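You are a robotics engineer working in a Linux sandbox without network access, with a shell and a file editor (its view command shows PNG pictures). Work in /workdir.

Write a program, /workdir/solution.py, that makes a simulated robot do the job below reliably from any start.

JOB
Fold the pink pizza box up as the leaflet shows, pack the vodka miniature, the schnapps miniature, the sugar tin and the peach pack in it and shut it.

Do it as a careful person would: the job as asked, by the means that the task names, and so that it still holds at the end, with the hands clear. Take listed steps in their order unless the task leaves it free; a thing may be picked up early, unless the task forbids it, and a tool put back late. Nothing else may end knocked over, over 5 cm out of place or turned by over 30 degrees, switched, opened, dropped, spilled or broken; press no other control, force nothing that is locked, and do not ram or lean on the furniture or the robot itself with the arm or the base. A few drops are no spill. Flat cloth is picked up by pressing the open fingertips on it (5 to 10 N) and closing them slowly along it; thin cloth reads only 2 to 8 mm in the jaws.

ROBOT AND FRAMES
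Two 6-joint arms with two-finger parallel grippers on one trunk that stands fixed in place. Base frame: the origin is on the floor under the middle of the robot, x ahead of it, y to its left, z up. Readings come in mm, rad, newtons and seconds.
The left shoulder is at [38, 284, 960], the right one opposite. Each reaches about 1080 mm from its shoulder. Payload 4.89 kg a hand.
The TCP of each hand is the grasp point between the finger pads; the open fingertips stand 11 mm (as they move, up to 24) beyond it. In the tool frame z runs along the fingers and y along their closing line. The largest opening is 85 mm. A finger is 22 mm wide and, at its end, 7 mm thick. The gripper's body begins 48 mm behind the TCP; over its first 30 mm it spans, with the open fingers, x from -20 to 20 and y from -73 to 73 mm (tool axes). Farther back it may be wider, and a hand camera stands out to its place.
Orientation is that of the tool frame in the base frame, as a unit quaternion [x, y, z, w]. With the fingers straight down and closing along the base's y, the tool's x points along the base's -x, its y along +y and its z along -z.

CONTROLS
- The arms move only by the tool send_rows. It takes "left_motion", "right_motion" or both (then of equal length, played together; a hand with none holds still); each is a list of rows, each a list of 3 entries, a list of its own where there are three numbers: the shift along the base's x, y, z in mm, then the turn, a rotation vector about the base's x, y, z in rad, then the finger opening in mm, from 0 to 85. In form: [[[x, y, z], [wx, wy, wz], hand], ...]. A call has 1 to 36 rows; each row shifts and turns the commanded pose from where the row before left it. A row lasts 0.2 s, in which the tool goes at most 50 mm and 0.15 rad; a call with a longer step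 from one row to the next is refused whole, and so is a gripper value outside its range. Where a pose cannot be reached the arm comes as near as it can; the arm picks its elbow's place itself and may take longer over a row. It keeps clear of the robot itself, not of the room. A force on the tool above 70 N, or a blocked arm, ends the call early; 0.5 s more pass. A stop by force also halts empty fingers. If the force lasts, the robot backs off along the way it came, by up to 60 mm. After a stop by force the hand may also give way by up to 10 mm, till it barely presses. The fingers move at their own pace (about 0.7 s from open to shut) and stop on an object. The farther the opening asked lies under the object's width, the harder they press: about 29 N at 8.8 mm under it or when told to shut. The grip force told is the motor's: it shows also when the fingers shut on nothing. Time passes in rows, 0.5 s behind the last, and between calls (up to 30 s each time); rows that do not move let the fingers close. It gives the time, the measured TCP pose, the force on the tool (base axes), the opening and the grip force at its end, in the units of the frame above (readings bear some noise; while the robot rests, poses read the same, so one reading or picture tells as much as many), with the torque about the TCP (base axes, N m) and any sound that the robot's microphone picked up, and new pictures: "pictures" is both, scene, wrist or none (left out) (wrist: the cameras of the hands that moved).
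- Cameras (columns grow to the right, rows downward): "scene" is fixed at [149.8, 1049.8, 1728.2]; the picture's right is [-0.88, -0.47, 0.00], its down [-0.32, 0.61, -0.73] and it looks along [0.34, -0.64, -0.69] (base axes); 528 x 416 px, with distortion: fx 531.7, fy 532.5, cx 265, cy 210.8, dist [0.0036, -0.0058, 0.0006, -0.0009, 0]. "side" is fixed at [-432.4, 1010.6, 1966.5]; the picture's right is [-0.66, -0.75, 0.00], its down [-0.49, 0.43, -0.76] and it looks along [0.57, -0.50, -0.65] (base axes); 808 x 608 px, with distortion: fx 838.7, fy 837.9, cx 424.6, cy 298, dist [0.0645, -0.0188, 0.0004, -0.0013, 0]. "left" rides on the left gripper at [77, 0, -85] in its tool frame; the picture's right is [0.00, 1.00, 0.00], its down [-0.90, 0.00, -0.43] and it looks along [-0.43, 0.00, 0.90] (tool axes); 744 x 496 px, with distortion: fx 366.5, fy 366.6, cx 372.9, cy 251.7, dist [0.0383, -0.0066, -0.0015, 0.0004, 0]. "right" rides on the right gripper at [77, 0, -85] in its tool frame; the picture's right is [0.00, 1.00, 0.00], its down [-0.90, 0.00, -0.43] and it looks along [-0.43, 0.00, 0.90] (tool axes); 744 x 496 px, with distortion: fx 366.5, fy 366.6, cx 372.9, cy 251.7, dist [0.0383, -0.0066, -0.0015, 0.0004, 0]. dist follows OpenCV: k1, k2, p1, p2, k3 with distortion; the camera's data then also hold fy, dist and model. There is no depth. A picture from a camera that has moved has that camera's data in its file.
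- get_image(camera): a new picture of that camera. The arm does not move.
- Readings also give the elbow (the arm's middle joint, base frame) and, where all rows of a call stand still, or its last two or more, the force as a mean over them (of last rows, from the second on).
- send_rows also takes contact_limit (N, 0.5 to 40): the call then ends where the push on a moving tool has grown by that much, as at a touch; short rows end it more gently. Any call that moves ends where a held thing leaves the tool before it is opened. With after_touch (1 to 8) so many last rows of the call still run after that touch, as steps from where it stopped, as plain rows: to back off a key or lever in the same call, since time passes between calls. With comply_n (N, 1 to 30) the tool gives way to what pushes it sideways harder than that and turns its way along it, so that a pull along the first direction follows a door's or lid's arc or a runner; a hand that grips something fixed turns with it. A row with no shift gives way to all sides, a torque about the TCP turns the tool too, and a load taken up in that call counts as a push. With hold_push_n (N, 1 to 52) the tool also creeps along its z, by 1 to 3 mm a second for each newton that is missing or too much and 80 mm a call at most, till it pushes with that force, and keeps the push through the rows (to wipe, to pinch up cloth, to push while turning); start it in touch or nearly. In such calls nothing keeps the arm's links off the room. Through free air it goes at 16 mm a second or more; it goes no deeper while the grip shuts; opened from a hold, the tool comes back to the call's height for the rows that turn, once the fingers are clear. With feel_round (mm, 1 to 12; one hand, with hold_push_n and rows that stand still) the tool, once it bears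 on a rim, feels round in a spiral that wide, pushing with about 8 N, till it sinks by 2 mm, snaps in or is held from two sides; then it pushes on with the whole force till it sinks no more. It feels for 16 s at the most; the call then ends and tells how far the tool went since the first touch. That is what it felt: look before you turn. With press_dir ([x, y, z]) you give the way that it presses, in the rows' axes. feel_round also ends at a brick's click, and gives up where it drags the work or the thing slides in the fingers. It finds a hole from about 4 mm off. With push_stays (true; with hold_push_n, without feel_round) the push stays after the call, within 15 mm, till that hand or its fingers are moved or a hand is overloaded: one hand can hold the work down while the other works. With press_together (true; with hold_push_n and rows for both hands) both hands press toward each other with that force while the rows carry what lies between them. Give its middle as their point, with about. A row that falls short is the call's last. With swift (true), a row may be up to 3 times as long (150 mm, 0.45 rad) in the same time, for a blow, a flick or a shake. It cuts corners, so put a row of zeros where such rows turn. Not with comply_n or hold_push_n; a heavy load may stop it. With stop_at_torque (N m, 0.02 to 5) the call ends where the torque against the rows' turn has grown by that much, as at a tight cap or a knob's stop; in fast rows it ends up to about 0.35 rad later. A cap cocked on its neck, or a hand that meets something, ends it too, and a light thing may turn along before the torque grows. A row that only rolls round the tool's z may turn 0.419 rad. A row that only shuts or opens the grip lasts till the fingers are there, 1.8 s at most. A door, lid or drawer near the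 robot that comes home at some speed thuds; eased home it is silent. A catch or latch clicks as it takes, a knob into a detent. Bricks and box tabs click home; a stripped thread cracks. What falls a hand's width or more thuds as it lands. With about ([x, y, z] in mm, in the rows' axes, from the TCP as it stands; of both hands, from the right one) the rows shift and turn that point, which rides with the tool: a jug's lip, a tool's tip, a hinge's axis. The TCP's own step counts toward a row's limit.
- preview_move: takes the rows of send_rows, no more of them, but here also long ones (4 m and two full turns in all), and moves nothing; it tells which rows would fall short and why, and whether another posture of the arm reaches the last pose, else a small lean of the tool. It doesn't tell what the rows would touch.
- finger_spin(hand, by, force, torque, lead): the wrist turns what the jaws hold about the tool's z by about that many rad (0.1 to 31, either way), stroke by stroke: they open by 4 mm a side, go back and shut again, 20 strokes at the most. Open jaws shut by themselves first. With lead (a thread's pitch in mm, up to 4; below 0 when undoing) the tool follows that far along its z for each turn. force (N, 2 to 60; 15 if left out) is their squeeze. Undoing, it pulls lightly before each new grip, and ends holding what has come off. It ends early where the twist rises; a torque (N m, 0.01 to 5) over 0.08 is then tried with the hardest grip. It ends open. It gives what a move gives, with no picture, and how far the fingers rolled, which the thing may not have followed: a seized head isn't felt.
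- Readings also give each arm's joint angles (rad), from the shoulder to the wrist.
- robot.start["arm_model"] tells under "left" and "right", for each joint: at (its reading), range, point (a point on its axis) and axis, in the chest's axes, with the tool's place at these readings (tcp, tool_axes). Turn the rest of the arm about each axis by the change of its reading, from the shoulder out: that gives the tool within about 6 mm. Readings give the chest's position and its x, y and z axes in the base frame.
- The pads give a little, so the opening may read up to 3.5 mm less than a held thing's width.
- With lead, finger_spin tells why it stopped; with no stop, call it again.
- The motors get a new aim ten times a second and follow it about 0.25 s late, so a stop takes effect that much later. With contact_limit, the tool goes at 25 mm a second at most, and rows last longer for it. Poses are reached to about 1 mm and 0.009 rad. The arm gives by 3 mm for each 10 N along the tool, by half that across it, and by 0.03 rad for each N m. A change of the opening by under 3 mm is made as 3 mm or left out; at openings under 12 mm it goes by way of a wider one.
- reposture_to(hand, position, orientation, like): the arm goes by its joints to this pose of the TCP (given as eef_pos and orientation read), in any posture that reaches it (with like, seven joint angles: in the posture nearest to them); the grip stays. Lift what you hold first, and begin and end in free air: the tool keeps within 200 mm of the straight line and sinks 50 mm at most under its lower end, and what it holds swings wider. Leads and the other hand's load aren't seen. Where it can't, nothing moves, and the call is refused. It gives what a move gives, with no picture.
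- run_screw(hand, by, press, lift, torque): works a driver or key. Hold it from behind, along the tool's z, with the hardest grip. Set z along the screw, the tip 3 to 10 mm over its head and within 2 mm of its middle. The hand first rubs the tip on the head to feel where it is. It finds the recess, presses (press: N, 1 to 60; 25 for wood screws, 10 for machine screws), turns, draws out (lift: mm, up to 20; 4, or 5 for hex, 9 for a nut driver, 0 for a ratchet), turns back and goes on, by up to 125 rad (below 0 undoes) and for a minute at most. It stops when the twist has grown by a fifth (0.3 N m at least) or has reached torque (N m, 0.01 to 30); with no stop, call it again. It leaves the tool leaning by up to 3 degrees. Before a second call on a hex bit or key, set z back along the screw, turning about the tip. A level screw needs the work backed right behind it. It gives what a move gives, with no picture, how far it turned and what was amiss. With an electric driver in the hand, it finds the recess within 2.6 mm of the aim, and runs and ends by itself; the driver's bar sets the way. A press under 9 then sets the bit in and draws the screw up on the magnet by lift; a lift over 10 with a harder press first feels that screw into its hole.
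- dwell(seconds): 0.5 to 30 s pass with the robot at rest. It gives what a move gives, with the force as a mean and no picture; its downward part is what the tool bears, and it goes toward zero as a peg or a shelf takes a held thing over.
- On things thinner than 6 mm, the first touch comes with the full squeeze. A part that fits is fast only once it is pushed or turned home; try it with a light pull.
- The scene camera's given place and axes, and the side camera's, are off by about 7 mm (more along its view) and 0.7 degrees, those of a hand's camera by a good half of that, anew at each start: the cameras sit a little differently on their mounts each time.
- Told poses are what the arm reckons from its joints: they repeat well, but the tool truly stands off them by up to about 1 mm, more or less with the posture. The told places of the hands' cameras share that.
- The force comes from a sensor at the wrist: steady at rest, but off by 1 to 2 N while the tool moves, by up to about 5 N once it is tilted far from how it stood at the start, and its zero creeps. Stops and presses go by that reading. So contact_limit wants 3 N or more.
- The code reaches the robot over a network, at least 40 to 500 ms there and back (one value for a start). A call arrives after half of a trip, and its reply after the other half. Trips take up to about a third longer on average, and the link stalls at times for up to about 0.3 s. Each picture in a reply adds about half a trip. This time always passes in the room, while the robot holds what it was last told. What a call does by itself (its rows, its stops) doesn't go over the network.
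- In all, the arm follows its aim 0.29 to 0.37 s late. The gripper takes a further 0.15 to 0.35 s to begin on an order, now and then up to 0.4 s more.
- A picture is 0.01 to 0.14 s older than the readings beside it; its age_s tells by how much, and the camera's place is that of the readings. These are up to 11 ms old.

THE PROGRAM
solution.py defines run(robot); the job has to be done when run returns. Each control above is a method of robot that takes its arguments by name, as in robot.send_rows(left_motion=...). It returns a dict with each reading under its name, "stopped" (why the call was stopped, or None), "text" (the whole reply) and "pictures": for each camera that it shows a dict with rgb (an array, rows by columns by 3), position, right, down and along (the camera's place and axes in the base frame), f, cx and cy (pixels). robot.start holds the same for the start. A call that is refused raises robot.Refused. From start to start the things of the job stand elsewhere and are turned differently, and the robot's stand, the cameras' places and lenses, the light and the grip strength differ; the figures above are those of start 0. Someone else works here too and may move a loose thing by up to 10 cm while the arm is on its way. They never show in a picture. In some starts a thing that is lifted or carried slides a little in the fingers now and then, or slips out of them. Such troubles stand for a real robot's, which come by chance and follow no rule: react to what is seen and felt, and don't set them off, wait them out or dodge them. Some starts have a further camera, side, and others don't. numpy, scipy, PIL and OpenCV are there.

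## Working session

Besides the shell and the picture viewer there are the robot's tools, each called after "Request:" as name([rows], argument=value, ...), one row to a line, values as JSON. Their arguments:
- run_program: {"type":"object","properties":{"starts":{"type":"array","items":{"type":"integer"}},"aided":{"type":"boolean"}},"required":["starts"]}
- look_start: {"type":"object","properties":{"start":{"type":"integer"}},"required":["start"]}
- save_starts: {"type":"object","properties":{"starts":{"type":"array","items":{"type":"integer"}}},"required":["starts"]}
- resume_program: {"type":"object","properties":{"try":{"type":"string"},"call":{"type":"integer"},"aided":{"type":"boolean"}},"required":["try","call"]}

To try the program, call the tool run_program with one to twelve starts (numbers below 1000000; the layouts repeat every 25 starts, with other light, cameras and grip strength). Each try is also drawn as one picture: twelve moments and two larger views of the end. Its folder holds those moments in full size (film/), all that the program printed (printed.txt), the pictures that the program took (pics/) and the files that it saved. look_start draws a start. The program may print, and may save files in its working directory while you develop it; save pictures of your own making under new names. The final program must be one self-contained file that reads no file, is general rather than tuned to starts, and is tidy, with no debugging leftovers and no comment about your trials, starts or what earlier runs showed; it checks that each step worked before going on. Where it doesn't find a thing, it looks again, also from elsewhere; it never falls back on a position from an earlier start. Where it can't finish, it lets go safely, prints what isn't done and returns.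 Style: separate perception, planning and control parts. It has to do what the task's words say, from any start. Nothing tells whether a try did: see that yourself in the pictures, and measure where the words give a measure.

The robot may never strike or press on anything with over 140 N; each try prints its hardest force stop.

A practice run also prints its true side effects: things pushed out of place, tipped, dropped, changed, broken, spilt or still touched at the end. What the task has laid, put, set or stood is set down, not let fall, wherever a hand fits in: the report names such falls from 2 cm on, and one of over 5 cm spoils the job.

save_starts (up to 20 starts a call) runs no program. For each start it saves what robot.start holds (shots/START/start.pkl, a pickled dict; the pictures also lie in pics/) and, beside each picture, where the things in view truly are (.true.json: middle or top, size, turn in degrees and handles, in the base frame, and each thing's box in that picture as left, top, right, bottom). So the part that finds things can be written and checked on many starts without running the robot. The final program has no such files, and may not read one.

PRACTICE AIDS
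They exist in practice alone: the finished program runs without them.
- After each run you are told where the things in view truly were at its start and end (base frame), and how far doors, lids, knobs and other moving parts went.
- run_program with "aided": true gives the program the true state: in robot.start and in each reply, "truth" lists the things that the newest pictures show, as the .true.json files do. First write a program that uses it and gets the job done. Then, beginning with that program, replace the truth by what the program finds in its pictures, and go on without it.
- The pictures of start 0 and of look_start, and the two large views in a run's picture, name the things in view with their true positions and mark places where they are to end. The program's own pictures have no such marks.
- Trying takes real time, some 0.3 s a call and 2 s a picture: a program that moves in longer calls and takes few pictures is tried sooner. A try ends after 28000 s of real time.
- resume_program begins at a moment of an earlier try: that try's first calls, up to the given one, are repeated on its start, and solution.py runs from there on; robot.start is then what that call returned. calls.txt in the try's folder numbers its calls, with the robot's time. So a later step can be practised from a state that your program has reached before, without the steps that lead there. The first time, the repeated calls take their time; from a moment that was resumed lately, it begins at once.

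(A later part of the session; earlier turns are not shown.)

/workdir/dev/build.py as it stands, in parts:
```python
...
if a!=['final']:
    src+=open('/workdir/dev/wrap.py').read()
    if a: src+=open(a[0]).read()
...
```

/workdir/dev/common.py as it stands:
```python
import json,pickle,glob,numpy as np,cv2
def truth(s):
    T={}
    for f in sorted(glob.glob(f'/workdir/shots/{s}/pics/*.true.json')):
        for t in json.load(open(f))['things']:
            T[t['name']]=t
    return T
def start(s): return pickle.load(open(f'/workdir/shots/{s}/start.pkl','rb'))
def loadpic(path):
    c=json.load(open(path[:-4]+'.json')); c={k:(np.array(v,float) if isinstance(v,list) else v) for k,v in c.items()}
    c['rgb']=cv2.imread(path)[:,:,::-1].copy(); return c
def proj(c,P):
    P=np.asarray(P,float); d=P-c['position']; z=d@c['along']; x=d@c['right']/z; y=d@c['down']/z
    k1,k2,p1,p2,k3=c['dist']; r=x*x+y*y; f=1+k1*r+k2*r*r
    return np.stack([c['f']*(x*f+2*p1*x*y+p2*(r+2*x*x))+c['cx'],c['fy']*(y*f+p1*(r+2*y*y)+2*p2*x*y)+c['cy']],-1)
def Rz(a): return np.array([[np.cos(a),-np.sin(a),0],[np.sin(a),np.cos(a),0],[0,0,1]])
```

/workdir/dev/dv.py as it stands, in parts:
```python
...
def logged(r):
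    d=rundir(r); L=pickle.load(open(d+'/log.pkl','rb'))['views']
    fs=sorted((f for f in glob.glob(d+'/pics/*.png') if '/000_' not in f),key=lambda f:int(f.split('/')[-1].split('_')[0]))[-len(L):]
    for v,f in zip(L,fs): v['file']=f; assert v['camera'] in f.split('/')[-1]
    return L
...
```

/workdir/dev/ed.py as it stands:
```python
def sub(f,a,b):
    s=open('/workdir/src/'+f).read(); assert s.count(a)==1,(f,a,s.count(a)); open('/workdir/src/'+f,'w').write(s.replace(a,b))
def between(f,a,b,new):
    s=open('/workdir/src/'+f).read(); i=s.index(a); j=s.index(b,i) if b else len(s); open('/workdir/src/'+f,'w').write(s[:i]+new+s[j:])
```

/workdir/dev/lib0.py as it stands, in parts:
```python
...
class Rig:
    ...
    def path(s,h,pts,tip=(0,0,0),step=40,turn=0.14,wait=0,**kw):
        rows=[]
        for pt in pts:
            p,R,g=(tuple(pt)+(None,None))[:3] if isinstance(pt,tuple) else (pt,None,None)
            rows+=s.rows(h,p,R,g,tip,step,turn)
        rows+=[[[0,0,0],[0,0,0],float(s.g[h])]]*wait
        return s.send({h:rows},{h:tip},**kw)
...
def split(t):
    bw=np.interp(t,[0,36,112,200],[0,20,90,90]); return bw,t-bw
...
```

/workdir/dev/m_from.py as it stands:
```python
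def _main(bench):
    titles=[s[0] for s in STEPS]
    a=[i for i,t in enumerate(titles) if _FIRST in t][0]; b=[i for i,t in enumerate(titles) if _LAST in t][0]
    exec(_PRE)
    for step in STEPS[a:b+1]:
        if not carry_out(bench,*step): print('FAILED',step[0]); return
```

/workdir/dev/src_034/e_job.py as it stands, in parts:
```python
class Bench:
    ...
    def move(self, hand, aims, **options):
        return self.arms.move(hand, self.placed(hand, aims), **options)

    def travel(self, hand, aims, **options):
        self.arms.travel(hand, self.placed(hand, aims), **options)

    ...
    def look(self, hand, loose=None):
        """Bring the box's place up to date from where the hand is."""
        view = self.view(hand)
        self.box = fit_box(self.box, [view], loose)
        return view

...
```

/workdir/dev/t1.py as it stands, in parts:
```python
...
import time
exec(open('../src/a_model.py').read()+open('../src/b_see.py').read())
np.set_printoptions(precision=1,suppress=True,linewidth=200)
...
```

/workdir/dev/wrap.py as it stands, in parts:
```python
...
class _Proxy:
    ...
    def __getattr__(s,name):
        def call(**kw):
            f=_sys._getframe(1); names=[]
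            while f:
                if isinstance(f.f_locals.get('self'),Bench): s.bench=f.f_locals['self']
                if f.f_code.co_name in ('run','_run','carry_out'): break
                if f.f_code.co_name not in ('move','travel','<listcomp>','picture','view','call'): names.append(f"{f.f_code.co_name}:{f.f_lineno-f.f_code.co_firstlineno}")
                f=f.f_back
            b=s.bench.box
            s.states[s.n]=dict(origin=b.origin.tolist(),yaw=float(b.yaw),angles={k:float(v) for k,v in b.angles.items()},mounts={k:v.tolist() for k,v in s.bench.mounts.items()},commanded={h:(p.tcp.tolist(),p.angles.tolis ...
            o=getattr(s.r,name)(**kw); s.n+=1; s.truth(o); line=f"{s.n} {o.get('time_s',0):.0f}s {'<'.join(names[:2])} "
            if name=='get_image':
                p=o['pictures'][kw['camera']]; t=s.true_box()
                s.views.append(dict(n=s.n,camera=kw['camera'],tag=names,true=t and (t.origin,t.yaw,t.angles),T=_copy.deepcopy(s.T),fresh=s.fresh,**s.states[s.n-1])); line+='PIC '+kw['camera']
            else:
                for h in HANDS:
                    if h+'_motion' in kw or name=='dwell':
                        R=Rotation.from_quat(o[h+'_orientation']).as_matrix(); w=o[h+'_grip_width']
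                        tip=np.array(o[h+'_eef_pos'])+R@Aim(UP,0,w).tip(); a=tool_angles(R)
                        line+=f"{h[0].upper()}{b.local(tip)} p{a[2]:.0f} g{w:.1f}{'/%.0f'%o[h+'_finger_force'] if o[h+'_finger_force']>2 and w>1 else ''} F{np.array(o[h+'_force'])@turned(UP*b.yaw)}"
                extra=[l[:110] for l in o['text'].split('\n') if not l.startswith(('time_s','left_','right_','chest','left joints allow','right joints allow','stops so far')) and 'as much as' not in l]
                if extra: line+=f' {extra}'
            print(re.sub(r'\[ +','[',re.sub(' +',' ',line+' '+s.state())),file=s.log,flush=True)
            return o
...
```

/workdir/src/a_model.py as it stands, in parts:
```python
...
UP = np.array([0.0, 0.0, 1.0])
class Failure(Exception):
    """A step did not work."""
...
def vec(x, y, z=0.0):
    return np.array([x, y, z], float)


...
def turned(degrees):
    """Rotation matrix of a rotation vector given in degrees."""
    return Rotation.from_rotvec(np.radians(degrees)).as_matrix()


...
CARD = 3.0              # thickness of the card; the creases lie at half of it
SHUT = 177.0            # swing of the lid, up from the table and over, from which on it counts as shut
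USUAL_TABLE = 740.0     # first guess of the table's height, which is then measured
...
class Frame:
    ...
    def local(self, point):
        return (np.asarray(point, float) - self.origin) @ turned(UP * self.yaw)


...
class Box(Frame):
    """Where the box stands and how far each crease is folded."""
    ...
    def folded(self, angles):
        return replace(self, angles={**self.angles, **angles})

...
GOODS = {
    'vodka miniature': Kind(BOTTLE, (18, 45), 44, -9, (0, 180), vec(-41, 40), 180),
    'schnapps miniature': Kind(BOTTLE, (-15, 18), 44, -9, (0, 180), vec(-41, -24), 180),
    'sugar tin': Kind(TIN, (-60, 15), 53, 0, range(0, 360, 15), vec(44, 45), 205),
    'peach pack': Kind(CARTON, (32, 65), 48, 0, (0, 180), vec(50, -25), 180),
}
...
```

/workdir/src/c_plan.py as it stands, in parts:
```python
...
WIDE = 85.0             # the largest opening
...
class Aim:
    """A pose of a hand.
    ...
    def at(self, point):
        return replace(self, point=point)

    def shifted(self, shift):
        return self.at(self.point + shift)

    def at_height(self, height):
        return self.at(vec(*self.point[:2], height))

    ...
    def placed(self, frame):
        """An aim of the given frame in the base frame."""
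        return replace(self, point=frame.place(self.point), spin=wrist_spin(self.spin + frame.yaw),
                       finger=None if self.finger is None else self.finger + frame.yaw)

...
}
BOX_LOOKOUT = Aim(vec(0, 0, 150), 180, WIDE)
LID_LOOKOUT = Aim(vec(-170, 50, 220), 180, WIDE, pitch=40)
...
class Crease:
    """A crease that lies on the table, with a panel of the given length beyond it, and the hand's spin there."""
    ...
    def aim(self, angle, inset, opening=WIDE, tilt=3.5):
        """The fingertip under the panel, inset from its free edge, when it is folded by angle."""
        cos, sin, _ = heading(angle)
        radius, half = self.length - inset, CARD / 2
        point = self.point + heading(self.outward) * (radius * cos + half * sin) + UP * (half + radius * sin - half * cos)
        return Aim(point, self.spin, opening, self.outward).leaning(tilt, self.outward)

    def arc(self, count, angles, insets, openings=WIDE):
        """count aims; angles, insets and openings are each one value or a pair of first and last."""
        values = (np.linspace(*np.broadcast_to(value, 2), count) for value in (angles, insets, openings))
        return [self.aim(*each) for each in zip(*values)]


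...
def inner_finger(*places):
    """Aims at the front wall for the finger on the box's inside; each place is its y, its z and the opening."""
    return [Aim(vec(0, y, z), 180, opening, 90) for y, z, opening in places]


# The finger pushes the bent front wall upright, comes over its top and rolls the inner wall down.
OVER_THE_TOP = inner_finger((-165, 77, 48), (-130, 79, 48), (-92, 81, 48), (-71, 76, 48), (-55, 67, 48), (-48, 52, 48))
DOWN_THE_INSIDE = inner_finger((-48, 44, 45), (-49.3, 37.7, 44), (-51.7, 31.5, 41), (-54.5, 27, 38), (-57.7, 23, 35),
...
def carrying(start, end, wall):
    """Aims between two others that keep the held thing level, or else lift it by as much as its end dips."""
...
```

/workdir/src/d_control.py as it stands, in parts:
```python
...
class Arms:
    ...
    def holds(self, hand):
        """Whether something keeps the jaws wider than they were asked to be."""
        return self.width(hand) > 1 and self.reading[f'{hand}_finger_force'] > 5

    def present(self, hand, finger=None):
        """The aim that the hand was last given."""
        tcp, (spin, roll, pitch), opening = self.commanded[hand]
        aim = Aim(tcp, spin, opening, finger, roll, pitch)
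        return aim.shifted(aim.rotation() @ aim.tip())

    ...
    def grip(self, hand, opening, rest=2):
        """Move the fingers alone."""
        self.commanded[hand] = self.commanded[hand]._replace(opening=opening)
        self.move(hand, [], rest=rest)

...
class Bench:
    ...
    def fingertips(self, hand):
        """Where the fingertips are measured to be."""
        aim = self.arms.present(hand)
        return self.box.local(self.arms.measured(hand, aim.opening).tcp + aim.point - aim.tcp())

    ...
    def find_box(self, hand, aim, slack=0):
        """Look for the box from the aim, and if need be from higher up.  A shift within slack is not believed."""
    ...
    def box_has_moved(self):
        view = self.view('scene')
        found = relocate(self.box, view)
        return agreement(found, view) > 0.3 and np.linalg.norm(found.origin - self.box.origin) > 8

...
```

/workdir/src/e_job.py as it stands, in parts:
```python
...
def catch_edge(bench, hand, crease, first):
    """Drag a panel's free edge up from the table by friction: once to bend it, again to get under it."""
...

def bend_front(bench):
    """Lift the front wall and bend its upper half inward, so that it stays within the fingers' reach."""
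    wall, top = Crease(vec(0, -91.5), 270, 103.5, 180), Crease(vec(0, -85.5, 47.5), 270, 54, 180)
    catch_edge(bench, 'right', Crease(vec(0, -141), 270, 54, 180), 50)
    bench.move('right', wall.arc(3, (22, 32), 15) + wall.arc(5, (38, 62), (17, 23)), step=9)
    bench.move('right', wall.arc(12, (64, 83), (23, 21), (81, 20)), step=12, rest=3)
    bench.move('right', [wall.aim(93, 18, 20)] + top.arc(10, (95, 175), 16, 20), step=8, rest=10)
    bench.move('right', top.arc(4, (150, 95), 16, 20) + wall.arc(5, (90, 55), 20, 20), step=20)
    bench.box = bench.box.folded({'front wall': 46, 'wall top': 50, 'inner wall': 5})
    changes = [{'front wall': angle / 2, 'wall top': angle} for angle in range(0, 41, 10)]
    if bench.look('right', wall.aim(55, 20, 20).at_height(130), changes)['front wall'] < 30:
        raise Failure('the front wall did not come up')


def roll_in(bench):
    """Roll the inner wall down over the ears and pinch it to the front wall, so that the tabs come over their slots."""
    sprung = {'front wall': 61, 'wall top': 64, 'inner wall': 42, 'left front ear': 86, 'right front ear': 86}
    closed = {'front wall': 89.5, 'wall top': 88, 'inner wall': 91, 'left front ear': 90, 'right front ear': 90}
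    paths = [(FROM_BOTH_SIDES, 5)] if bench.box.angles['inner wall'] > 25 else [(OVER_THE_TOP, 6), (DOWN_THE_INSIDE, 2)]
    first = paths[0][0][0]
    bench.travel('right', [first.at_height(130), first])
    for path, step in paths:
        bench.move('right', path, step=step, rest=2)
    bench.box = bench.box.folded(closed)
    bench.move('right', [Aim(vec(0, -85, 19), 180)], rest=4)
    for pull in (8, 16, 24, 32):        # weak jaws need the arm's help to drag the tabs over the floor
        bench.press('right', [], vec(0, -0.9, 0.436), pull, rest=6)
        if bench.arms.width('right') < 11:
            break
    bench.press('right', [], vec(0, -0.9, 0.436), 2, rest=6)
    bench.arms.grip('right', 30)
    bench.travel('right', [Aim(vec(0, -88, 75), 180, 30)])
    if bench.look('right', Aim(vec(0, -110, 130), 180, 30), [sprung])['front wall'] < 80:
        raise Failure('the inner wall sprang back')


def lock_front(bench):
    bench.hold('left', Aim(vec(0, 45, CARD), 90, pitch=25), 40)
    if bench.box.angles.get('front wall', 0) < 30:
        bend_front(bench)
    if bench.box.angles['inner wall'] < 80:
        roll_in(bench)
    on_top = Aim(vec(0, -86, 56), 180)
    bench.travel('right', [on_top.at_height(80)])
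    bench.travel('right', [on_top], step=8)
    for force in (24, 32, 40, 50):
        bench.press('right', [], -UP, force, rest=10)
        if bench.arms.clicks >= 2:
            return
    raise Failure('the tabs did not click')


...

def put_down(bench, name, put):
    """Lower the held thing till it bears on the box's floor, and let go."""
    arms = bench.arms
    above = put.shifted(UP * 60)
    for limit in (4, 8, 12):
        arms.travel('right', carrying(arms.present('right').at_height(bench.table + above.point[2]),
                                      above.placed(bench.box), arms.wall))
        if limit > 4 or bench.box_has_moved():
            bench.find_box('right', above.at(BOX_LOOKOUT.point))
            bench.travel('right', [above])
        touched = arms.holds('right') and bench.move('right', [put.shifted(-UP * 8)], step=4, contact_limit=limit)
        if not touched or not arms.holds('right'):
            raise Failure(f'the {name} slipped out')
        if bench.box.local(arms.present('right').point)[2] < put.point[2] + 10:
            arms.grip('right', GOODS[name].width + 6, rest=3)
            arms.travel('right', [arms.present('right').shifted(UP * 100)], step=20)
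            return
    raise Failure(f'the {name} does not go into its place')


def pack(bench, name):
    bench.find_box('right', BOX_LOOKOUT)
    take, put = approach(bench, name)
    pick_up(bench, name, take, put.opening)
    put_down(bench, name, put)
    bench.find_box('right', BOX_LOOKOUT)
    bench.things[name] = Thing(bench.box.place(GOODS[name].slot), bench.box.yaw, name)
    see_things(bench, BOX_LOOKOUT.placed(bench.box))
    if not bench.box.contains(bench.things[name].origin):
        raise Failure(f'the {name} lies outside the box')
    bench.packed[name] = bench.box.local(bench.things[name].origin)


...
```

```bash
cd /workdir; cat > dev/tab.py <<'E'
import re,sys,glob
# tab.py RUNS "tag:keys" ... : true angles after the first call with each tag
cols=[a.split('=') for a in sys.argv[2:]]
print(' '*3,' | '.join(c[0]+' '+c[1] for c in cols))
for d in sorted(sum((glob.glob('/workdir/runs/'+a+'*') for a in sys.argv[1].split(',')),[])):
    S={}; out={}; cnt={}
    for l in open(d+'/log.txt'):
        if l.startswith('   #'): continue
        S.update(re.findall(r' ([A-Z]+)=(-?\d+)',l)); w=l.split()
        m=re.search(r'[LR]\[ *(\S+) +(\S+) +([^\] ]+) *\] p(\S+) g([\d.]+)/?(\d*) F\[ *(\S+) +(\S+) +([^\] ]+)',l)
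        if m: S.update(zip('x y z p g gf Fx Fy Fz'.split(),m.groups()))
        for i,(t,k) in enumerate(cols):
            t,_,n=t.partition('#')
            if len(w)>2 and t in w[2]:
                cnt[i]=cnt.get(i,0)+1
                if cnt[i]==int(n or 1): out[i]=' '.join(S.get(x,'-') for x in k.split(','))
    print(d.split('start')[1].ljust(3),' | '.join(out.get(i,'') for i in range(len(cols))))
E
python3 dev/tab.py 041,042 'fold_ear:20#1=LS,RS' 'catch_edge:7<bend=LS,RS,z,p' 'bend_front:4=FW,WT' 'bend_front:5=FW,WT' 'bend_front:6=LS,RS,FW,WT,IW' 'roll_in:8=LS,RS,WT,IW' 'roll_in:8#2=WT,IW,Fz' 'roll_in:17=WT,IW'
cat > dev/t_put.py <<'E'
from dv import *
from collections import defaultdict
S=defaultdict(list)
for d in sorted(sum((glob.glob('/workdir/runs/'+a+'*') for a in sys.argv[1].split(',')),[])):
    vs=[v for v in logged(d.split('/')[-1]) if any('shut_lid' in t for t in v['tag'])]
    if not vs: continue
    v=vs[0]; b=Box(*v['true'])
    for n,k in GOODS.items():
        t=v['T'][n]; turn=round(((t['yaw']+90-b.yaw)%360)/180)%2*180 if 'mini' in n else 0
        S[n[:4],turn].append((b.local(t['centre'])-k.slot)[:2])
for k,a in sorted(S.items()): a=np.array(a); print(k,len(a),'x',np.sort(a[:,0]),'y',a[:,1].mean().round(1),a[:,1].std().round(1))
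E
cd dev; python3 t_put.py 041,042
```

```text
    fold_ear:20#1 LS,RS | catch_edge:7<bend LS,RS,z,p | bend_front:4 FW,WT | bend_front:5 FW,WT | bend_front:6 LS,RS,FW,WT,IW | roll_in:8 LS,RS,WT,IW | roll_in:8#2 WT,IW,Fz | roll_in:17 WT,IW
1   88 85 | 88 88 3.6 0 | 33 49 | 54 54 | 87 87 89 78 12 | 87 88 76 9 | 96 63 5.5 | 76 103
11  89 82 | 89 86 3.9 -0 | 30 53 | 51 57 | 87 87 84 82 12 | 87 87 77 9 | 97 62 5.7 | 76 103
13  87 84 | 87 87 3.5 2 | - - | - - | 87 87 - - - | 87 87 78 9 | 97 62 6.7 | 76 103
18  87 84 | 87 87 3.1 -0 | 35 44 | 59 44 | 86 86 91 72 13 | 86 86 73 10 | 97 43 3.1 | 76 103
20  87 82 | 87 86 5.5 11 | 30 54 | 52 57 | 87 87 84 81 13 | 87 87 76 9 | 96 63 5.4 | 77 102
6   88 86 | 89 89 2.6 -0 | 29 54 | 50 58 | 88 88 83 84 12 | 88 88 78 8 | 89 74 -0.1 | 76 103
25  88 86 | 88 89 3.9 0 | 32 52 | 54 54 | 87 87 87 80 12 | 87 87 76 9 | 97 62 5.6 | 76 104
27  87 84 | 87 87 2.3 0 | 42 33 | 70 23 | 84 83 91 57 30 | 83 83 55 28 | 61 106 3.1 | 34 69
28  88 84 | 88 87 3.3 0 | 31 51 | 53 55 | 87 87 86 81 12 | 87 87 76 9 | 96 63 10. | 75 103
29  88 84 | 88 87 2.5 0 | 33 48 | 58 47 | 87 86 90 75 12 | 87 86 74 9 | 97 62 6.1 | 77 102
30  88 84 | 88 87 3. 0 | 28 55 | 49 59 | 87 87 81 84 12 | 87 87 78 9 | 97 61 6.3 | 76 102
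32  89 84 | 89 88 4.2 2 | - - | - - | 89 88 - - - |  |  | 
33  89 84 | 89 88 3. 0 | 30 52 | 52 56 | 86 87 84 81 13 | 87 87 76 8 | 95 65 1.8 | 75 104
34  87 84 | 87 87 2.4 0 | 28 54 | 47 60 | 88 88 76 87 12 | 88 87 81 10 | 97 62 1. | 76 102
35  88 85 | 88 88 2.8 -0 | 28 56 | 50 58 | 87 87 81 83 13 | 87 87 78 8 | 96 64 10.2 | 76 102
39  88 84 | 89 87 2.3 4 | 29 54 | 48 58 | 85 84 25 30 0 | 86 86 73 12 | 98 20 2.1 | 76 103
40  87 85 | 87 88 3.4 0 | 32 51 | 55 52 | 87 87 87 79 12 | 87 87 74 9 | 97 62 4.8 | 76 103
43  87 82 | 87 87 1.8 0 | 31 49 | 54 50 | 86 86 85 76 15 | 86 86 72 12 | 96 63 3.6 | 76 103
('peac', 0) 15 x [-3.7 -2.9 -2.4 -1.8 -1.4 -1.3 -0.1  0.2  0.2  0.5  1.1  1.8  2.   2.2  2.5] y 1.0 0.9
('schn', 0) 5 x [-1.6 -0.8 -0.2  0.1  1.3] y -0.4 2.0
('schn', 180) 10 x [-3.9 -2.9 -2.5 -1.2 -0.7 -0.4  0.7  0.7  1.   2. ] y 0.9 1.0
('suga', 0) 15 x [-3.3 -2.9 -2.3 -1.5 -0.7 -0.6 -0.2 -0.1  0.2  1.3  1.7  1.8  2.2  2.2  3.6] y 0.4 1.2
('vodk', 0) 10 x [-0.9 -0.8 -0.6 -0.6  0.4  0.8  1.   1.7  2.1  2.7] y 0.8 0.7
('vodk', 180) 5 x [-2.4 -1.8 -0.9  0.2  2.4] y 0.7 0.9
```

```bash
cd /workdir; cp -r src dev/src_042; python3 - <<'E'
import sys; sys.path.insert(0,'dev')
from ed import *
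between('e_job.py','def bend_front','def roll_in','''def bend_front(bench):
    """Lift the front wall by its far edge, which bends it at its top as well."""
    wall = Crease(vec(0, -91.5), 270, 103.5, 180)
    catch_edge(bench, 'right', Crease(vec(0, -141), 270, 54, 180), 50)
    bench.move('right', wall.arc(3, (22, 32), 15) + wall.arc(5, (38, 62), (17, 23)), step=9)
    bench.move('right', wall.arc(8, (64, 80), (23, 25), (81, 48)), step=12, rest=5)
    bench.move('right', wall.arc(4, (70, 35), (20, 0), 48), step=20)
    bench.box = bench.box.folded({'front wall': 26, 'wall top': 26, 'inner wall': 3})
    changes = [{'front wall': angle, 'wall top': angle} for angle in (0, 7, 14)]
    angles = bench.look('right', wall.aim(55, 20, 20).at_height(130), changes)
    if angles['front wall'] + angles['wall top'] < 35:
        raise Failure('the front wall did not come up')


''')
sub('e_job.py',"if bench.box.angles.get('front wall', 0) < 30:","if bench.box.angles.get('front wall', 0) < 20:")
sub('c_plan.py',"inner_finger((-165, 77, 48), (-130, 79, 48), (-92, 81, 48), (-71, 76, 48), (-55, 67, 48), (-48, 52, 48))",
 "inner_finger(*((y, z, 48) for y, z in ((-190, 52), (-160, 52), (-135, 64), (-110, 74), (-90, 76),\n                                                      (-67, 67), (-54, 57), (-48, 52))))")
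sub('c_plan.py',"BOX_LOOKOUT = Aim(vec(0, 0, 150), 180, WIDE)","BOX_LOOKOUT = Aim(vec(-30, 0, 165), 180, WIDE)")
sub('a_model.py',"vec(-41, 40)","vec(-36, 40)")
sub('a_model.py',"vec(-41, -24)","vec(-38.5, -24)")
sub('a_model.py',"vec(44, 45), 205","vec(45, 45), 205")
sub('a_model.py',"vec(50, -25)","vec(48, -25)")
between('e_job.py','def put_down','def pack','''def put_down(bench, name, put):
    """Lower the held thing near the box's side till it bears on the floor, move it clear of the lid's wing, and let go."""
    arms = bench.arms
    beside = put.shifted(vec(5 * np.sign(put.point[0]), 0))
    above = beside.shifted(UP * 60)
    for limit in (4, 8, 12):
        arms.travel('right', carrying(arms.present('right').at_height(bench.table + above.point[2]),
                                      above.placed(bench.box), arms.wall))
        if limit > 4 or bench.box_has_moved():
            bench.find_box('right', above.at(BOX_LOOKOUT.point))
            bench.travel('right', [above])
        touched = arms.holds('right') and bench.move('right', [beside.shifted(-UP * 8)], step=4, contact_limit=limit)
        if not touched or not arms.holds('right'):
            raise Failure(f'the {name} slipped out')
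        height = bench.fingertips('right')[2]
        if height < put.point[2] + 10:
            bench.move('right', [put.at_height(height + 1)], step=2)
            arms.grip('right', GOODS[name].width + 6, rest=3)
            arms.travel('right', [arms.present('right').shifted(UP * 100)], step=20)
            return
    raise Failure(f'the {name} does not go into its place')


''')
sub('a_model.py',"SHUT = 177.0 ","SHUT = 177.5 ")
s=open('dev/wrap.py').read()
s=s.replace("""@turned(UP*b.yaw)}"
""","""@turned(UP*b.yaw)}"
                        if 'catch_edge' in ' '.join(names): line+=f" r{a[1]:.1f} T{np.array(o[h+'_ft_torque'])@R[:,0]*1000:.0f}"
""")
open('dev/wrap.py','w').write(s)
E
dev/from.sh 042_start32 lock lock; grep -B1 -m1 "^   # .*lock" runs/042_start27/log.txt | head -1 | cut -c1-20
```

```text
call 108
108 268s park:9<clea
```

```bash
cd /workdir && ls && ls dev src && wc -l src/* && cat dev/from.sh dev/sec.sh dev/build.py
```

```text
dev
pics
runs
shots
solution.py
src
start0
dev:
build.py
common.py
dry.py
dv.py
ed.py
from.sh
jumps.py
lib0.py
m.png
m2.png
m_from.py
m_survey.py
mont.py
ortho.py
reach.py
sec.sh
src_034
src_036
src_038
src_041
src_042
t1.py
t2.py
t_acc.py
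t_ang.py
t_col.py
t_find.py
t_items.py
t_items2.py
t_lay.py
t_lid.py
t_look.py
t_put.py
t_refind.py
t_var.py
tab.py
walls.pkl
wrap.py

src:
a_model.py
b_see.py
c_plan.py
d_control.py
e_job.py
  173 src/a_model.py
  302 src/b_see.py
  344 src/c_plan.py
  193 src/d_control.py
  394 src/e_job.py
 1406 total
#!/bin/bash
# from.sh RUN first last [call] [pre]
cd /workdir; n=${4:-$(grep -B1 -m1 "^   # .*$2" runs/$1/log.txt | head -1 | cut -d' ' -f1)}
python3 dev/build.py dev/m_from.py $1 $n >/dev/null; printf '_FIRST="%s"; _LAST="%s"; _PRE="%s"\n' "$2" "$3" "$5" >> solution.py; echo call $n
#!/bin/bash
# sec.sh RUN "title" [n lines] [width]
awk -v t="$2" '/^   #/{on=index($0,t)>0} on' /workdir/runs/$1/log.txt | grep -v "hold:\|park:\|touch_down\|view_from:1" | sed -E 's/ [0-9]+s / /; s/\[.stopped in row ([0-9]+) \((left|right) hand\): (.{22})[^]]*\]/STOP\1 \3/; s/ -?0?\.[0-9]? ?\]([-+][0-9])/]\1/' | head -${3:-40} | cut -c1-${4:-170}
import sys,glob,pickle
# build.py [final] | [main.py [run call]]
src=''.join(open(f).read() for f in sorted(glob.glob('/workdir/src/*.py')))
a=sys.argv[1:]
if a!=['final']:
    src+=open('/workdir/dev/wrap.py').read()
    if a: src+=open(a[0]).read()
    if len(a)>1:
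        run=sorted(glob.glob('/workdir/runs/'+a[1]+'*'))[-1]; st=pickle.load(open(run+'/log.pkl','rb'))['states'][int(a[2])]
        src+=f'\n_N0={a[2]}\n_RESUME={st!r}\n'; print(run,st['step'])
open('/workdir/solution.py','w').write(src)
compile(src,'solution.py','exec')
```

```bash
cd /workdir && cat src/a_model.py src/c_plan.py
```

```text
"""Fold the pizza box from its flat blank, pack the four things into it and shut it.

Lengths are in mm, angles in degrees, forces in N.  The box frame has its origin on the
table under the middle of the box's floor, x toward the right side and y toward the lid.
"""
import re
from collections import namedtuple
from colorsys import rgb_to_hsv
from dataclasses import dataclass, field, replace
from itertools import product

import cv2
import numpy as np
from scipy.ndimage import gaussian_filter1d, map_coordinates
from scipy.optimize import least_squares
from scipy.spatial import KDTree
from scipy.spatial.transform import Rotation

HANDS = ('left', 'right')
UP = np.array([0.0, 0.0, 1.0])


class Failure(Exception):
    """A step did not work."""


# ======================================================================================
# Geometry and the models of the blank and the goods
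# ======================================================================================

def vec(x, y, z=0.0):
    return np.array([x, y, z], float)


def heading(azimuth):
    return vec(np.cos(np.radians(azimuth)), np.sin(np.radians(azimuth)))


def azimuth_of(direction):
    return float(np.degrees(np.arctan2(direction[1], direction[0])))


def turned(degrees):
    """Rotation matrix of a rotation vector given in degrees."""
    return Rotation.from_rotvec(np.radians(degrees)).as_matrix()


Panel = namedtuple('Panel', 'parent hinge outward outline')


def blank_panels():
    """The flat blank.

    A panel folds up from its parent about a line through hinge, across its outward azimuth.
    The floor and the back wall both count from the table, on which the crease between them lies.
    """
    def strip(parent, y0, y1, half0, half1=None):
        half1 = half1 or half0
        return Panel(parent, (0, y0), 90 if y1 > y0 else 270,
                     [(-half0, y0), (half0, y0), (half1, y1), (-half1, y1)])

    panels = {
        'floor': strip(None, 91.5, -91.5, 101.5),
        'front wall': strip('floor', -91.5, -140.7, 103),
        'wall top': strip('front wall', -140.7, -147.4, 98.5),
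        'inner wall': strip('wall top', -147.4, -195, 98.5, 96),
        'back wall': strip(None, 91.5, 140.6, 101.5),
        'lid': strip('back wall', 140.6, 313.6, 97),
        'flap': strip('lid', 313.6, 354, 92, 80),
    }
    paired = {
        'side': ('floor', (101.5, 0), 0, [(101.5, -88.2), (150.5, -88.2), (150.5, 88.2), (101.5, 88.2)]),
        'front ear': ('{} side', (0, -88.2), 270,
                      [(104.5, -88.2), (148.5, -88.2), (148.5, -128), (138.5, -148), (104.5, -148)]),
        'back ear': ('{} side', (0, 88.2), 90,
                     [(104.5, 88.2), (148.5, 88.2), (148.5, 124), (138.5, 144), (104.5, 144)]),
        'tab': ('inner wall', (0, -195), 270, [(40, -195), (73, -195), (71, -198), (42, -198)]),
        'wing': ('lid', (97, 0), 0, [(97, 147), (105, 148.5), (115, 154), (123, 163), (131, 176),
                                     (138, 191), (138, 291), (97, 306)]),
    }
    for side, sign in (('right', 1), ('left', -1)):
        for name, (parent, (hx, hy), outward, outline) in paired.items():
            panels[f'{side} {name}'] = Panel(parent.format(side), (sign * hx, hy), (90 + sign * (outward - 90)) % 360,
                                             [(sign * x, y) for x, y in outline])
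    return panels


PANELS = blank_panels()
CARD = 3.0              # thickness of the card; the creases lie at half of it
SHUT = 177.5            # swing of the lid, up from the table and over, from which on it counts as shut
USUAL_TABLE = 740.0     # first guess of the table's height, which is then measured


@dataclass
class Frame:
    """A level frame on the table."""
    origin: np.ndarray
    yaw: float

    def place(self, point):
        """A point of this frame in the base frame."""
        return self.origin + np.asarray(point, float) @ turned(UP * self.yaw).T

    def local(self, point):
        return (np.asarray(point, float) - self.origin) @ turned(UP * self.yaw)


@dataclass
class Box(Frame):
    """Where the box stands and how far each crease is folded."""
    angles: dict = field(default_factory=dict)

    def folded(self, angles):
        return replace(self, angles={**self.angles, **angles})

    def contains(self, point):
        return bool(np.all(np.abs(self.local(point)[:2]) < (101.5, 91.5)))

    def frames(self):
        """For each panel, the rotation and shift from the flat blank to the base frame."""
        frames = {None: (turned(UP * self.yaw), self.origin)}
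        for name, panel in PANELS.items():
            rotation, shift = frames[panel.parent]
            if self.angles.get(name):
                hinge = vec(*panel.hinge, CARD / 2)
                fold = turned(heading(panel.outward - 90) * self.angles[name])
                rotation, shift = rotation @ fold, shift + rotation @ (hinge - fold @ hinge)
            frames[name] = rotation, shift
        return [frames[name] for name in PANELS]

    def carry(self, panel_numbers, points):
        """Points of the flat blank, each on the panel with the given number, in the base frame."""
        rotations, shifts = map(np.array, zip(*self.frames()))
        return np.einsum('nij,...nj->...ni', rotations[panel_numbers], points) + shifts[panel_numbers]


def prism(outline, bottom, top):
    return [(x, sign * y, z) for x, y in outline for sign in (-1, 1) for z in (bottom, top)]


# hull: corners, the long axis along x; hues: the range of its colour; grip: x of the grip point;
# turns: the turns under which it can be gripped; slot: its place in the box; spin: the hand's there.
Kind = namedtuple('Kind', 'hull hues width grip turns slot spin')
BOTTLE = np.array(prism([(-47, 19), (-44, 22), (20, 22)], 5, 16) + prism([(-45, 18), (18, 18)], 0, 21)
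                  + prism([(47, 6.5)], 4.5, 16.5))
TIN = np.array(prism([26.5 * heading(angle)[:2] for angle in range(0, 181, 15)], 1, 19.5))
CARTON = np.array(prism([(-37.5, 24), (37.5, 24)], 0, 20))
GOODS = {
    'vodka miniature': Kind(BOTTLE, (18, 45), 44, -9, (0, 180), vec(-36, 40), 180),
    'schnapps miniature': Kind(BOTTLE, (-15, 18), 44, -9, (0, 180), vec(-38.5, -24), 180),
    'sugar tin': Kind(TIN, (-60, 15), 53, 0, range(0, 360, 15), vec(45, 45), 205),
    'peach pack': Kind(CARTON, (32, 65), 48, 0, (0, 180), vec(48, -25), 180),
}


@dataclass
class Thing(Frame):
    """One of the goods as it lies on the table."""
    name: str

    @property
    def kind(self):
        return GOODS[self.name]


@dataclass
class Wall:
    """The wall at the table's right end."""
    normal: np.ndarray
    offset: float

    def distance(self, points):
        return points @ self.normal - self.offset


# ======================================================================================
# Planning
# ======================================================================================

SHOULDERS = {'left': vec(60, 420, 960), 'right': vec(60, -420, 960)}
PARKING = {'left': vec(380, 620), 'right': vec(420, -150)}
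FINGERS_DOWN = np.diag([1.0, -1.0, -1.0])
WIDE = 85.0             # the largest opening
CLEAR = 110.0           # height of the fingertips on the way from one place to another


def tool_rotation(spin, roll, pitch):
    return Rotation.from_euler('ZXY', [spin, -roll, pitch], degrees=True).as_matrix() @ FINGERS_DOWN


def tool_angles(rotation):
    """The inverse of tool_rotation."""
    spin, roll, pitch = Rotation.from_matrix(rotation @ FINGERS_DOWN).as_euler('ZXY', degrees=True)
    return wrist_spin(spin), -roll, pitch


def wrist_spin(spin):
    """The spin within the one turn that the wrist can make."""
    return (spin - 10) % 360 + 10


@dataclass(frozen=True)
class Aim:
    """A pose of a hand.

    point is the middle between the fingertips or, if finger is given, the inner edge of
    the fingertip that lies toward that azimuth.  spin is the azimuth of the camera's side.
    The wrist leans toward the camera by pitch and along the closing line by roll.
    """
    point: np.ndarray
    spin: float
    opening: float = 0.0
    finger: float = None
    roll: float = 0.0
    pitch: float = 0.0

    def leaning(self, angle, toward):
        pitch, roll, _ = heading(toward - self.spin) * angle
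        return replace(self, roll=self.roll + roll, pitch=self.pitch + pitch)

    def at(self, point):
        return replace(self, point=point)

    def shifted(self, shift):
        return self.at(self.point + shift)

    def at_height(self, height):
        return self.at(vec(*self.point[:2], height))

    def backed(self, distance):
        """The aim drawn back along the fingers."""
        return self.shifted(-distance * self.rotation()[:, 2])

    def opened(self, opening):
        return replace(self, opening=opening)

    def placed(self, frame):
        """An aim of the given frame in the base frame."""
        return replace(self, point=frame.place(self.point), spin=wrist_spin(self.spin + frame.yaw),
                       finger=None if self.finger is None else self.finger + frame.yaw)

    def angles(self):
        return np.array([self.spin, self.roll, self.pitch])

    def rotation(self):
        return tool_rotation(*self.angles())

    def tip(self):
        """Where point lies in the tool frame; the fingers swing forward as they close."""
        side = 0 if self.finger is None else np.sign(np.sin(np.radians(self.spin - self.finger)))
        return vec(0, side * self.opening / 2, np.sqrt(57.15 ** 2 - (self.opening / 2 - 5.5) ** 2) - 33)

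    def tcp(self):
        return self.point - self.rotation() @ self.tip()


def forearm_end(hand, aim):
    """Where the forearm meets the wrist when the hand is at the aim."""
    side = 1 if hand == 'left' else -1
    along_tool = aim.rotation()[:, 2]
    wrist = aim.tcp() - 242 * along_tool
    outward = wrist - SHOULDERS[hand]
    skew = np.degrees(np.arcsin(min(1, 134 / np.hypot(*outward[:2]))))
    shoulder_axis = heading(azimuth_of(outward) + side * skew + 90)
    link = np.cross(shoulder_axis, along_tool)
    return wrist + 100 * link / np.linalg.norm(link) + side * 134 * shoulder_axis


def relief(hand, aim, wall):
    """The azimuth toward which the wrist has to lean before the arm can take the aim; None if it need not."""
    end = forearm_end(hand, aim)
    stretch = np.linalg.norm(end - SHOULDERS[hand])
    if not 200 <= stretch <= 800:
        return azimuth_of(SHOULDERS[hand] - aim.point) + 180 * (stretch < 200)
    return azimuth_of(wall.normal) if wall.distance(end) < 65 else None


def reachable(hand, aim, wall):
    """The aim, leaning as far as the arm's reach and the wall need.

    An aim for one finger only leans about the closing line, which keeps the pad in its
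    plane, and rises by as much as the fingertip's corner sinks.
    """
    for _ in range(130):
        toward = relief(hand, aim, wall)
        if toward is None:
            return aim if aim.finger is None else aim.shifted(UP * corner_sink(aim.pitch))
        aim = aim.leaning(0.5, toward if aim.finger is None else aim.spin + 180 * round((toward - aim.spin) / 180))
    raise Failure(f'the {hand} hand does not reach {aim.point.round()}')


def corner_sink(pitch):
    return 11 * abs(np.sin(np.radians(pitch)))


Pose = namedtuple('Pose', 'tcp angles opening')


def blend(start, end, share):
    """Tool angles between two others.  The lean changes evenly as seen from the room."""
    spin = start[0] + share * (end[0] - start[0])
    first, last = (turned(UP * (angles[0] - spin)) @ vec(angles[2], angles[1]) for angles in (start, end))
    pitch, roll, _ = first + share * (last - first)
    return np.array([spin, roll, pitch])


def spread(start, aims, step):
    """One pose for each row on the way through the aims, the fingertips going straight."""
    poses = [start]
    for aim in aims:
        tcp, angles, _ = poses[-1]
        point = tcp + tool_rotation(*angles) @ aim.tip()
        shift = aim.point - point
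        swing = np.degrees(np.linalg.norm((aim.rotation() - tool_rotation(*angles))[:, 2]))
        count = int(max(np.linalg.norm(shift) / step, np.hypot(aim.spin - angles[0], swing) / 7)) + 1
        for share in np.arange(1, count + 1) / count:
            between = blend(angles, aim.angles(), share)
            poses.append(Pose(point + share * shift - tool_rotation(*between) @ aim.tip(), between, aim.opening))
    return poses[1:]


SURVEY = {
    'left': [Aim(vec(20, -60, 150), 90, WIDE), Aim(vec(0, 200, 240), 90, WIDE), Aim(vec(-30, 230, 120), 180, WIDE),
             Aim(vec(0, 200, 130), 270, WIDE), Aim(vec(0, 30, 250), 200, WIDE)],
    'right': [Aim(vec(-60, -120, 130), 90, WIDE), Aim(vec(-60, 20, 240), 110, WIDE), Aim(vec(-70, -60, 120), 180, WIDE),
              Aim(vec(-60, -110, 220), 270, WIDE), Aim(vec(-90, 90, 120), 270, WIDE)],
}
BOX_LOOKOUT = Aim(vec(-30, 0, 165), 180, WIDE)
LID_LOOKOUT = Aim(vec(-170, 50, 220), 180, WIDE, pitch=40)


@dataclass(frozen=True)
class Crease:
    """A crease that lies on the table, with a panel of the given length beyond it, and the hand's spin there."""
    point: np.ndarray
    outward: float
    length: float
    spin: float

    def aim(self, angle, inset, opening=WIDE, tilt=3.5):
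        """The fingertip under the panel, inset from its free edge, when it is folded by angle."""
        cos, sin, _ = heading(angle)
        radius, half = self.length - inset, CARD / 2
        point = self.point + heading(self.outward) * (radius * cos + half * sin) + UP * (half + radius * sin - half * cos)
        return Aim(point, self.spin, opening, self.outward).leaning(tilt, self.outward)

    def arc(self, count, angles, insets, openings=WIDE):
        """count aims; angles, insets and openings are each one value or a pair of first and last."""
        values = (np.linspace(*np.broadcast_to(value, 2), count) for value in (angles, insets, openings))
        return [self.aim(*each) for each in zip(*values)]


FLAP_CREASE = Crease(vec(0, 313.6), 90, 40.4, 180)
FINGER_CORNERS = np.array([(x * a, y * b, z) for x, y, z in ((11, 7, 0), (10, 14, -8), (10, 14, -22))
                           for a in (-1, 1) for b in (-1, 1)])


def touching(aim, direction):
    """The aim, moved so that the shut fingers end at its point in the given direction."""
    return aim.shifted(-direction * np.max(FINGER_CORNERS @ aim.rotation().T @ direction))


def ear_sweep(side, end, spin, angles):
    """Shut fingers at the outer face of the ear in the corner with the signs side (x) and end (y)."""
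    aims = []
    for angle in angles:
        cos, sin, _ = heading(angle)
        inward = vec(-side * cos, -end * sin)
        point = vec(side * (103 - 42 * sin), end * (88.2 + 42 * cos), np.interp(angle, [30, 85], [23, 29]))
        aims.append(touching(Aim(point - inward * CARD / 2, spin).leaning(6, 90 - 50 * side), inward))
    return aims


def holder(box, hand, point, away, lean):
    """Shut fingers on the card that lean about away, so as to leave room for the other hand."""
    shoulder = azimuth_of(box.local(SHOULDERS[hand]) - point)
    return Aim(point + UP * CARD, away + np.clip((shoulder - away + 180) % 360 - 180, -25, 25), pitch=lean)


def lid_angles(swing, set_in_lid=0.0):
    """How the back wall and the lid share the lid's swing up from the table, given the fold that stays in the lid."""
    wall = np.interp(swing - set_in_lid, [0, 36, 110], [0, 30, 90])
    return {'back wall': wall, 'lid': swing - wall}


def lid_point(swing, along, inside, x=0.0, set_in_lid=0.0):
    """A point along the lid from its hinge and inside of it."""
    hinge = vec(91.5, CARD / 2) + 49.1 * heading(lid_angles(swing, set_in_lid)['back wall'])
    y, z, _ = hinge + along * heading(swing) + inside * heading(swing + 90)
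    return vec(x, y, z)


def behind_flap(swing):
    """One finger under the flap, which is only bent a little."""
    point = lid_point(swing, np.interp(swing, [0, 30], [202, 191]), 4)
    opening, lean = np.interp(swing, [55, 100], [WIDE, 45]), np.interp(swing, [40, 115], [30, 8])
    return Aim(point, 180, opening, 90).leaning(lean, 90)


def onto_lid(aim):
    """The way on which the fingers take the raised lid down to the table, where they end at the aim."""
    hinge = vec(aim.point[0], 91.5)
    return [aim.at(hinge + turned(vec(angle, 0)) @ (aim.point - hinge)).leaning(min(angle, 40) / 2, 270)
            for angle in range(58, 3, -6)]


def behind_lid(swing, set_in_lid=0.0):
    """One finger on the lid's outside, the other ahead of the flap."""
    along = np.interp(swing, [15, 70, 100, 140], [161, 146, 138, 124])
    point = lid_point(swing, along, np.interp(swing, [15, 65], [-16, -CARD / 2]), 60, set_in_lid)
    return Aim(point, 180, WIDE, 90).leaning(np.interp(swing, [40, 100, 150], [30, 10, 2]), 90)


def tucking(swing, fold):
    """One fingertip on the lid and one on its flap.  The hand rolls as the flap folds, so that neither has to slide."""
    aim = behind_lid(swing)
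    along, inside, _ = vec(173, 0) + 24 * heading(fold) + CARD / 2 * heading(fold - 90)
    _, y, z = aim.point - lid_point(swing, along, inside)
    return Aim(aim.point, 180, np.hypot(y, z), 90).leaning(azimuth_of((y, z)), 270)


def inner_finger(*places):
    """Aims at the front wall for the finger on the box's inside; each place is its y, its z and the opening."""
    return [Aim(vec(0, y, z), 180, opening, 90) for y, z, opening in places]


# The finger pushes the bent front wall upright, comes over its top and rolls the inner wall down.
OVER_THE_TOP = inner_finger(*((y, z, 48) for y, z in ((-190, 52), (-160, 52), (-135, 64), (-110, 74), (-90, 76),
                                                      (-67, 67), (-54, 57), (-48, 52))))
DOWN_THE_INSIDE = inner_finger((-48, 44, 45), (-49.3, 37.7, 44), (-51.7, 31.5, 41), (-54.5, 27, 38), (-57.7, 23, 35),
                               (-62, 18.5, 31), (-67, 16, 26), (-72, 16, 21), (-77, 17, 16))
# If the inner wall has been down before and has sprung back, the jaws close on the two walls.
FROM_BOTH_SIDES = inner_finger((-48, 28, 85), (-8, 28, 85), *((y, 17, y + 93) for y in range(-11, -78, -3)))


def lookouts(box, wall):
    """Aims, in the base frame, from which the right hand sees the table beside the wall, and then the box's inside."""
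    inland = np.cross(wall.normal, UP)
    foot = box.origin - wall.distance(box.origin) * wall.normal
    over_table = [Aim(foot + depth * inland + distance * wall.normal + UP * 280, wrist_spin(azimuth_of(-inland)), WIDE)
                  for depth, distance in ((-60, 250), (60, 200), (-160, 200), (60, 370), (-160, 400), (-30, 540))]
    over_box = [Aim(vec(x, y, 150), spin, WIDE) for x, y, spin in ((50, 0, 180), (0, -50, 90), (0, 50, 270))]
    return over_table + [aim.placed(box) for aim in over_box]


def hand_spheres(aim):
    """Centres and radii of spheres about the fingers, the knuckles and the camera."""
    half, tip = aim.opening / 2, aim.tip()[2]
    one_side = [(-5, half + 7, tip - 7, 8), (5, half + 7, tip - 7, 8), (0, half + 7, tip - 30, 11),
                (0, half + 17, tip - 56, 16), (0, 54, -70, 19), (77, 25, -95, 20)]
    spheres = np.array([(x, sign * y, z, radius) for x, y, z, radius in one_side for sign in (-1, 1)])
    return aim.tcp() + spheres[:, :3] @ aim.rotation().T, spheres[:, 3]


def surface_points(thing):
    hull = thing.kind.hull
    between = [share * hull[:, None] + (1 - share) * hull for share in (0, 0.25, 0.5)]
    return thing.place(np.unique(np.round(np.reshape(between, (-1, 3)) / 3), axis=0) * 3)


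def obstacles_for(thing, box, things):
    """The box and the other goods as a tree of points."""
    others = [surface_points(other) for other in things.values() if other.name != thing.name]
    return KDTree(np.concatenate([box.carry(*RIM[:2])] + others))


def transfers(thing, box, wall, obstacles):
    """The ways to pack the thing: their merit, the aim to take it (base frame) and to put it down (box frame)."""
    kind = thing.kind
    for pitch, turn in product(range(0, 31, 5), kind.turns):
        height = 6 + corner_sink(pitch)
        point = kind.slot + vec(-kind.grip * heading(turn)[0], 0, CARD + height)
        put = Aim(point, kind.spin, kind.width - 5, pitch=pitch)
        if not 50 <= wrist_spin(thing.yaw + turn) <= 330 or relief('right', put.placed(box), wall) is not None:
            continue
        for roll in (0, -4, 4, -8, 8):
            take = Aim(vec(kind.grip, 0, height + 3), turn, kind.width + 16, None, roll, pitch).placed(thing)
            if relief('right', take, wall) is None:
                centres, radii = hand_spheres(take)
                room = np.min(np.minimum(obstacles.query(centres)[0], wall.distance(centres) - 20) - radii)
                if room > 1:
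                    yield min(room, 10) - pitch / 4 - abs(roll) - abs(take.spin - 210) / 60, take, put


def best_transfer(thing, box, wall, obstacles):
    """The aims to take the thing and to put it down; nothing if the hand can't get at it."""
    return max(transfers(thing, box, wall, obstacles), key=lambda way: way[0], default=())[1:]


def carrying(start, end, wall):
    """Aims between two others that keep the held thing level, or else lift it by as much as its end dips."""
    aims = []
    for share in np.linspace(0, 1, 11)[1:]:
        spin, roll, pitch = start.angles() + share * (end.angles() - start.angles())
        level = Aim(start.point + share * (end.point - start.point), spin, end.opening, None, roll, pitch)
        aim = reachable('right', level, wall)
        aims.append(aim.shifted(UP * np.hypot(aim.pitch - end.pitch, aim.roll)))
    return aims


def best_slide(thing, box, wall, obstacles):
    """A short slide over the table, well clear of the rest, that brings the thing to where it can be taken."""
    inland = np.cross(wall.normal, UP)
    points = surface_points(thing)
    options = []
    for distance, azimuth in product((40, 60, 80, 110, 140, 180, 240), range(0, 360, 20)):
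        shift = distance * heading(azimuth)
        on_table = shift @ inland >= 0 or (thing.origin + shift - box.origin) @ inland > -100
        rooms = [obstacles.query(points + share * shift)[0].min() for share in (0.2, 0.4, 0.6, 0.8, 1)]
        if on_table and min(rooms) > 5:
            merit = min(*rooms, 20) + min(rooms[-1], 30) + 10 * heading(azimuth) @ (wall.normal - inland) - distance / 3
            options.append((merit, distance, azimuth))
    for _, distance, azimuth in sorted(options, reverse=True):
        ends = (replace(thing, origin=thing.origin + length * heading(azimuth)) for length in (distance - 15, distance))
        if all(any(transfers(end, box, wall, obstacles)) for end in ends):
            return distance * heading(azimuth)
    raise Failure(f'the hand cannot get at the {thing.name}')
```

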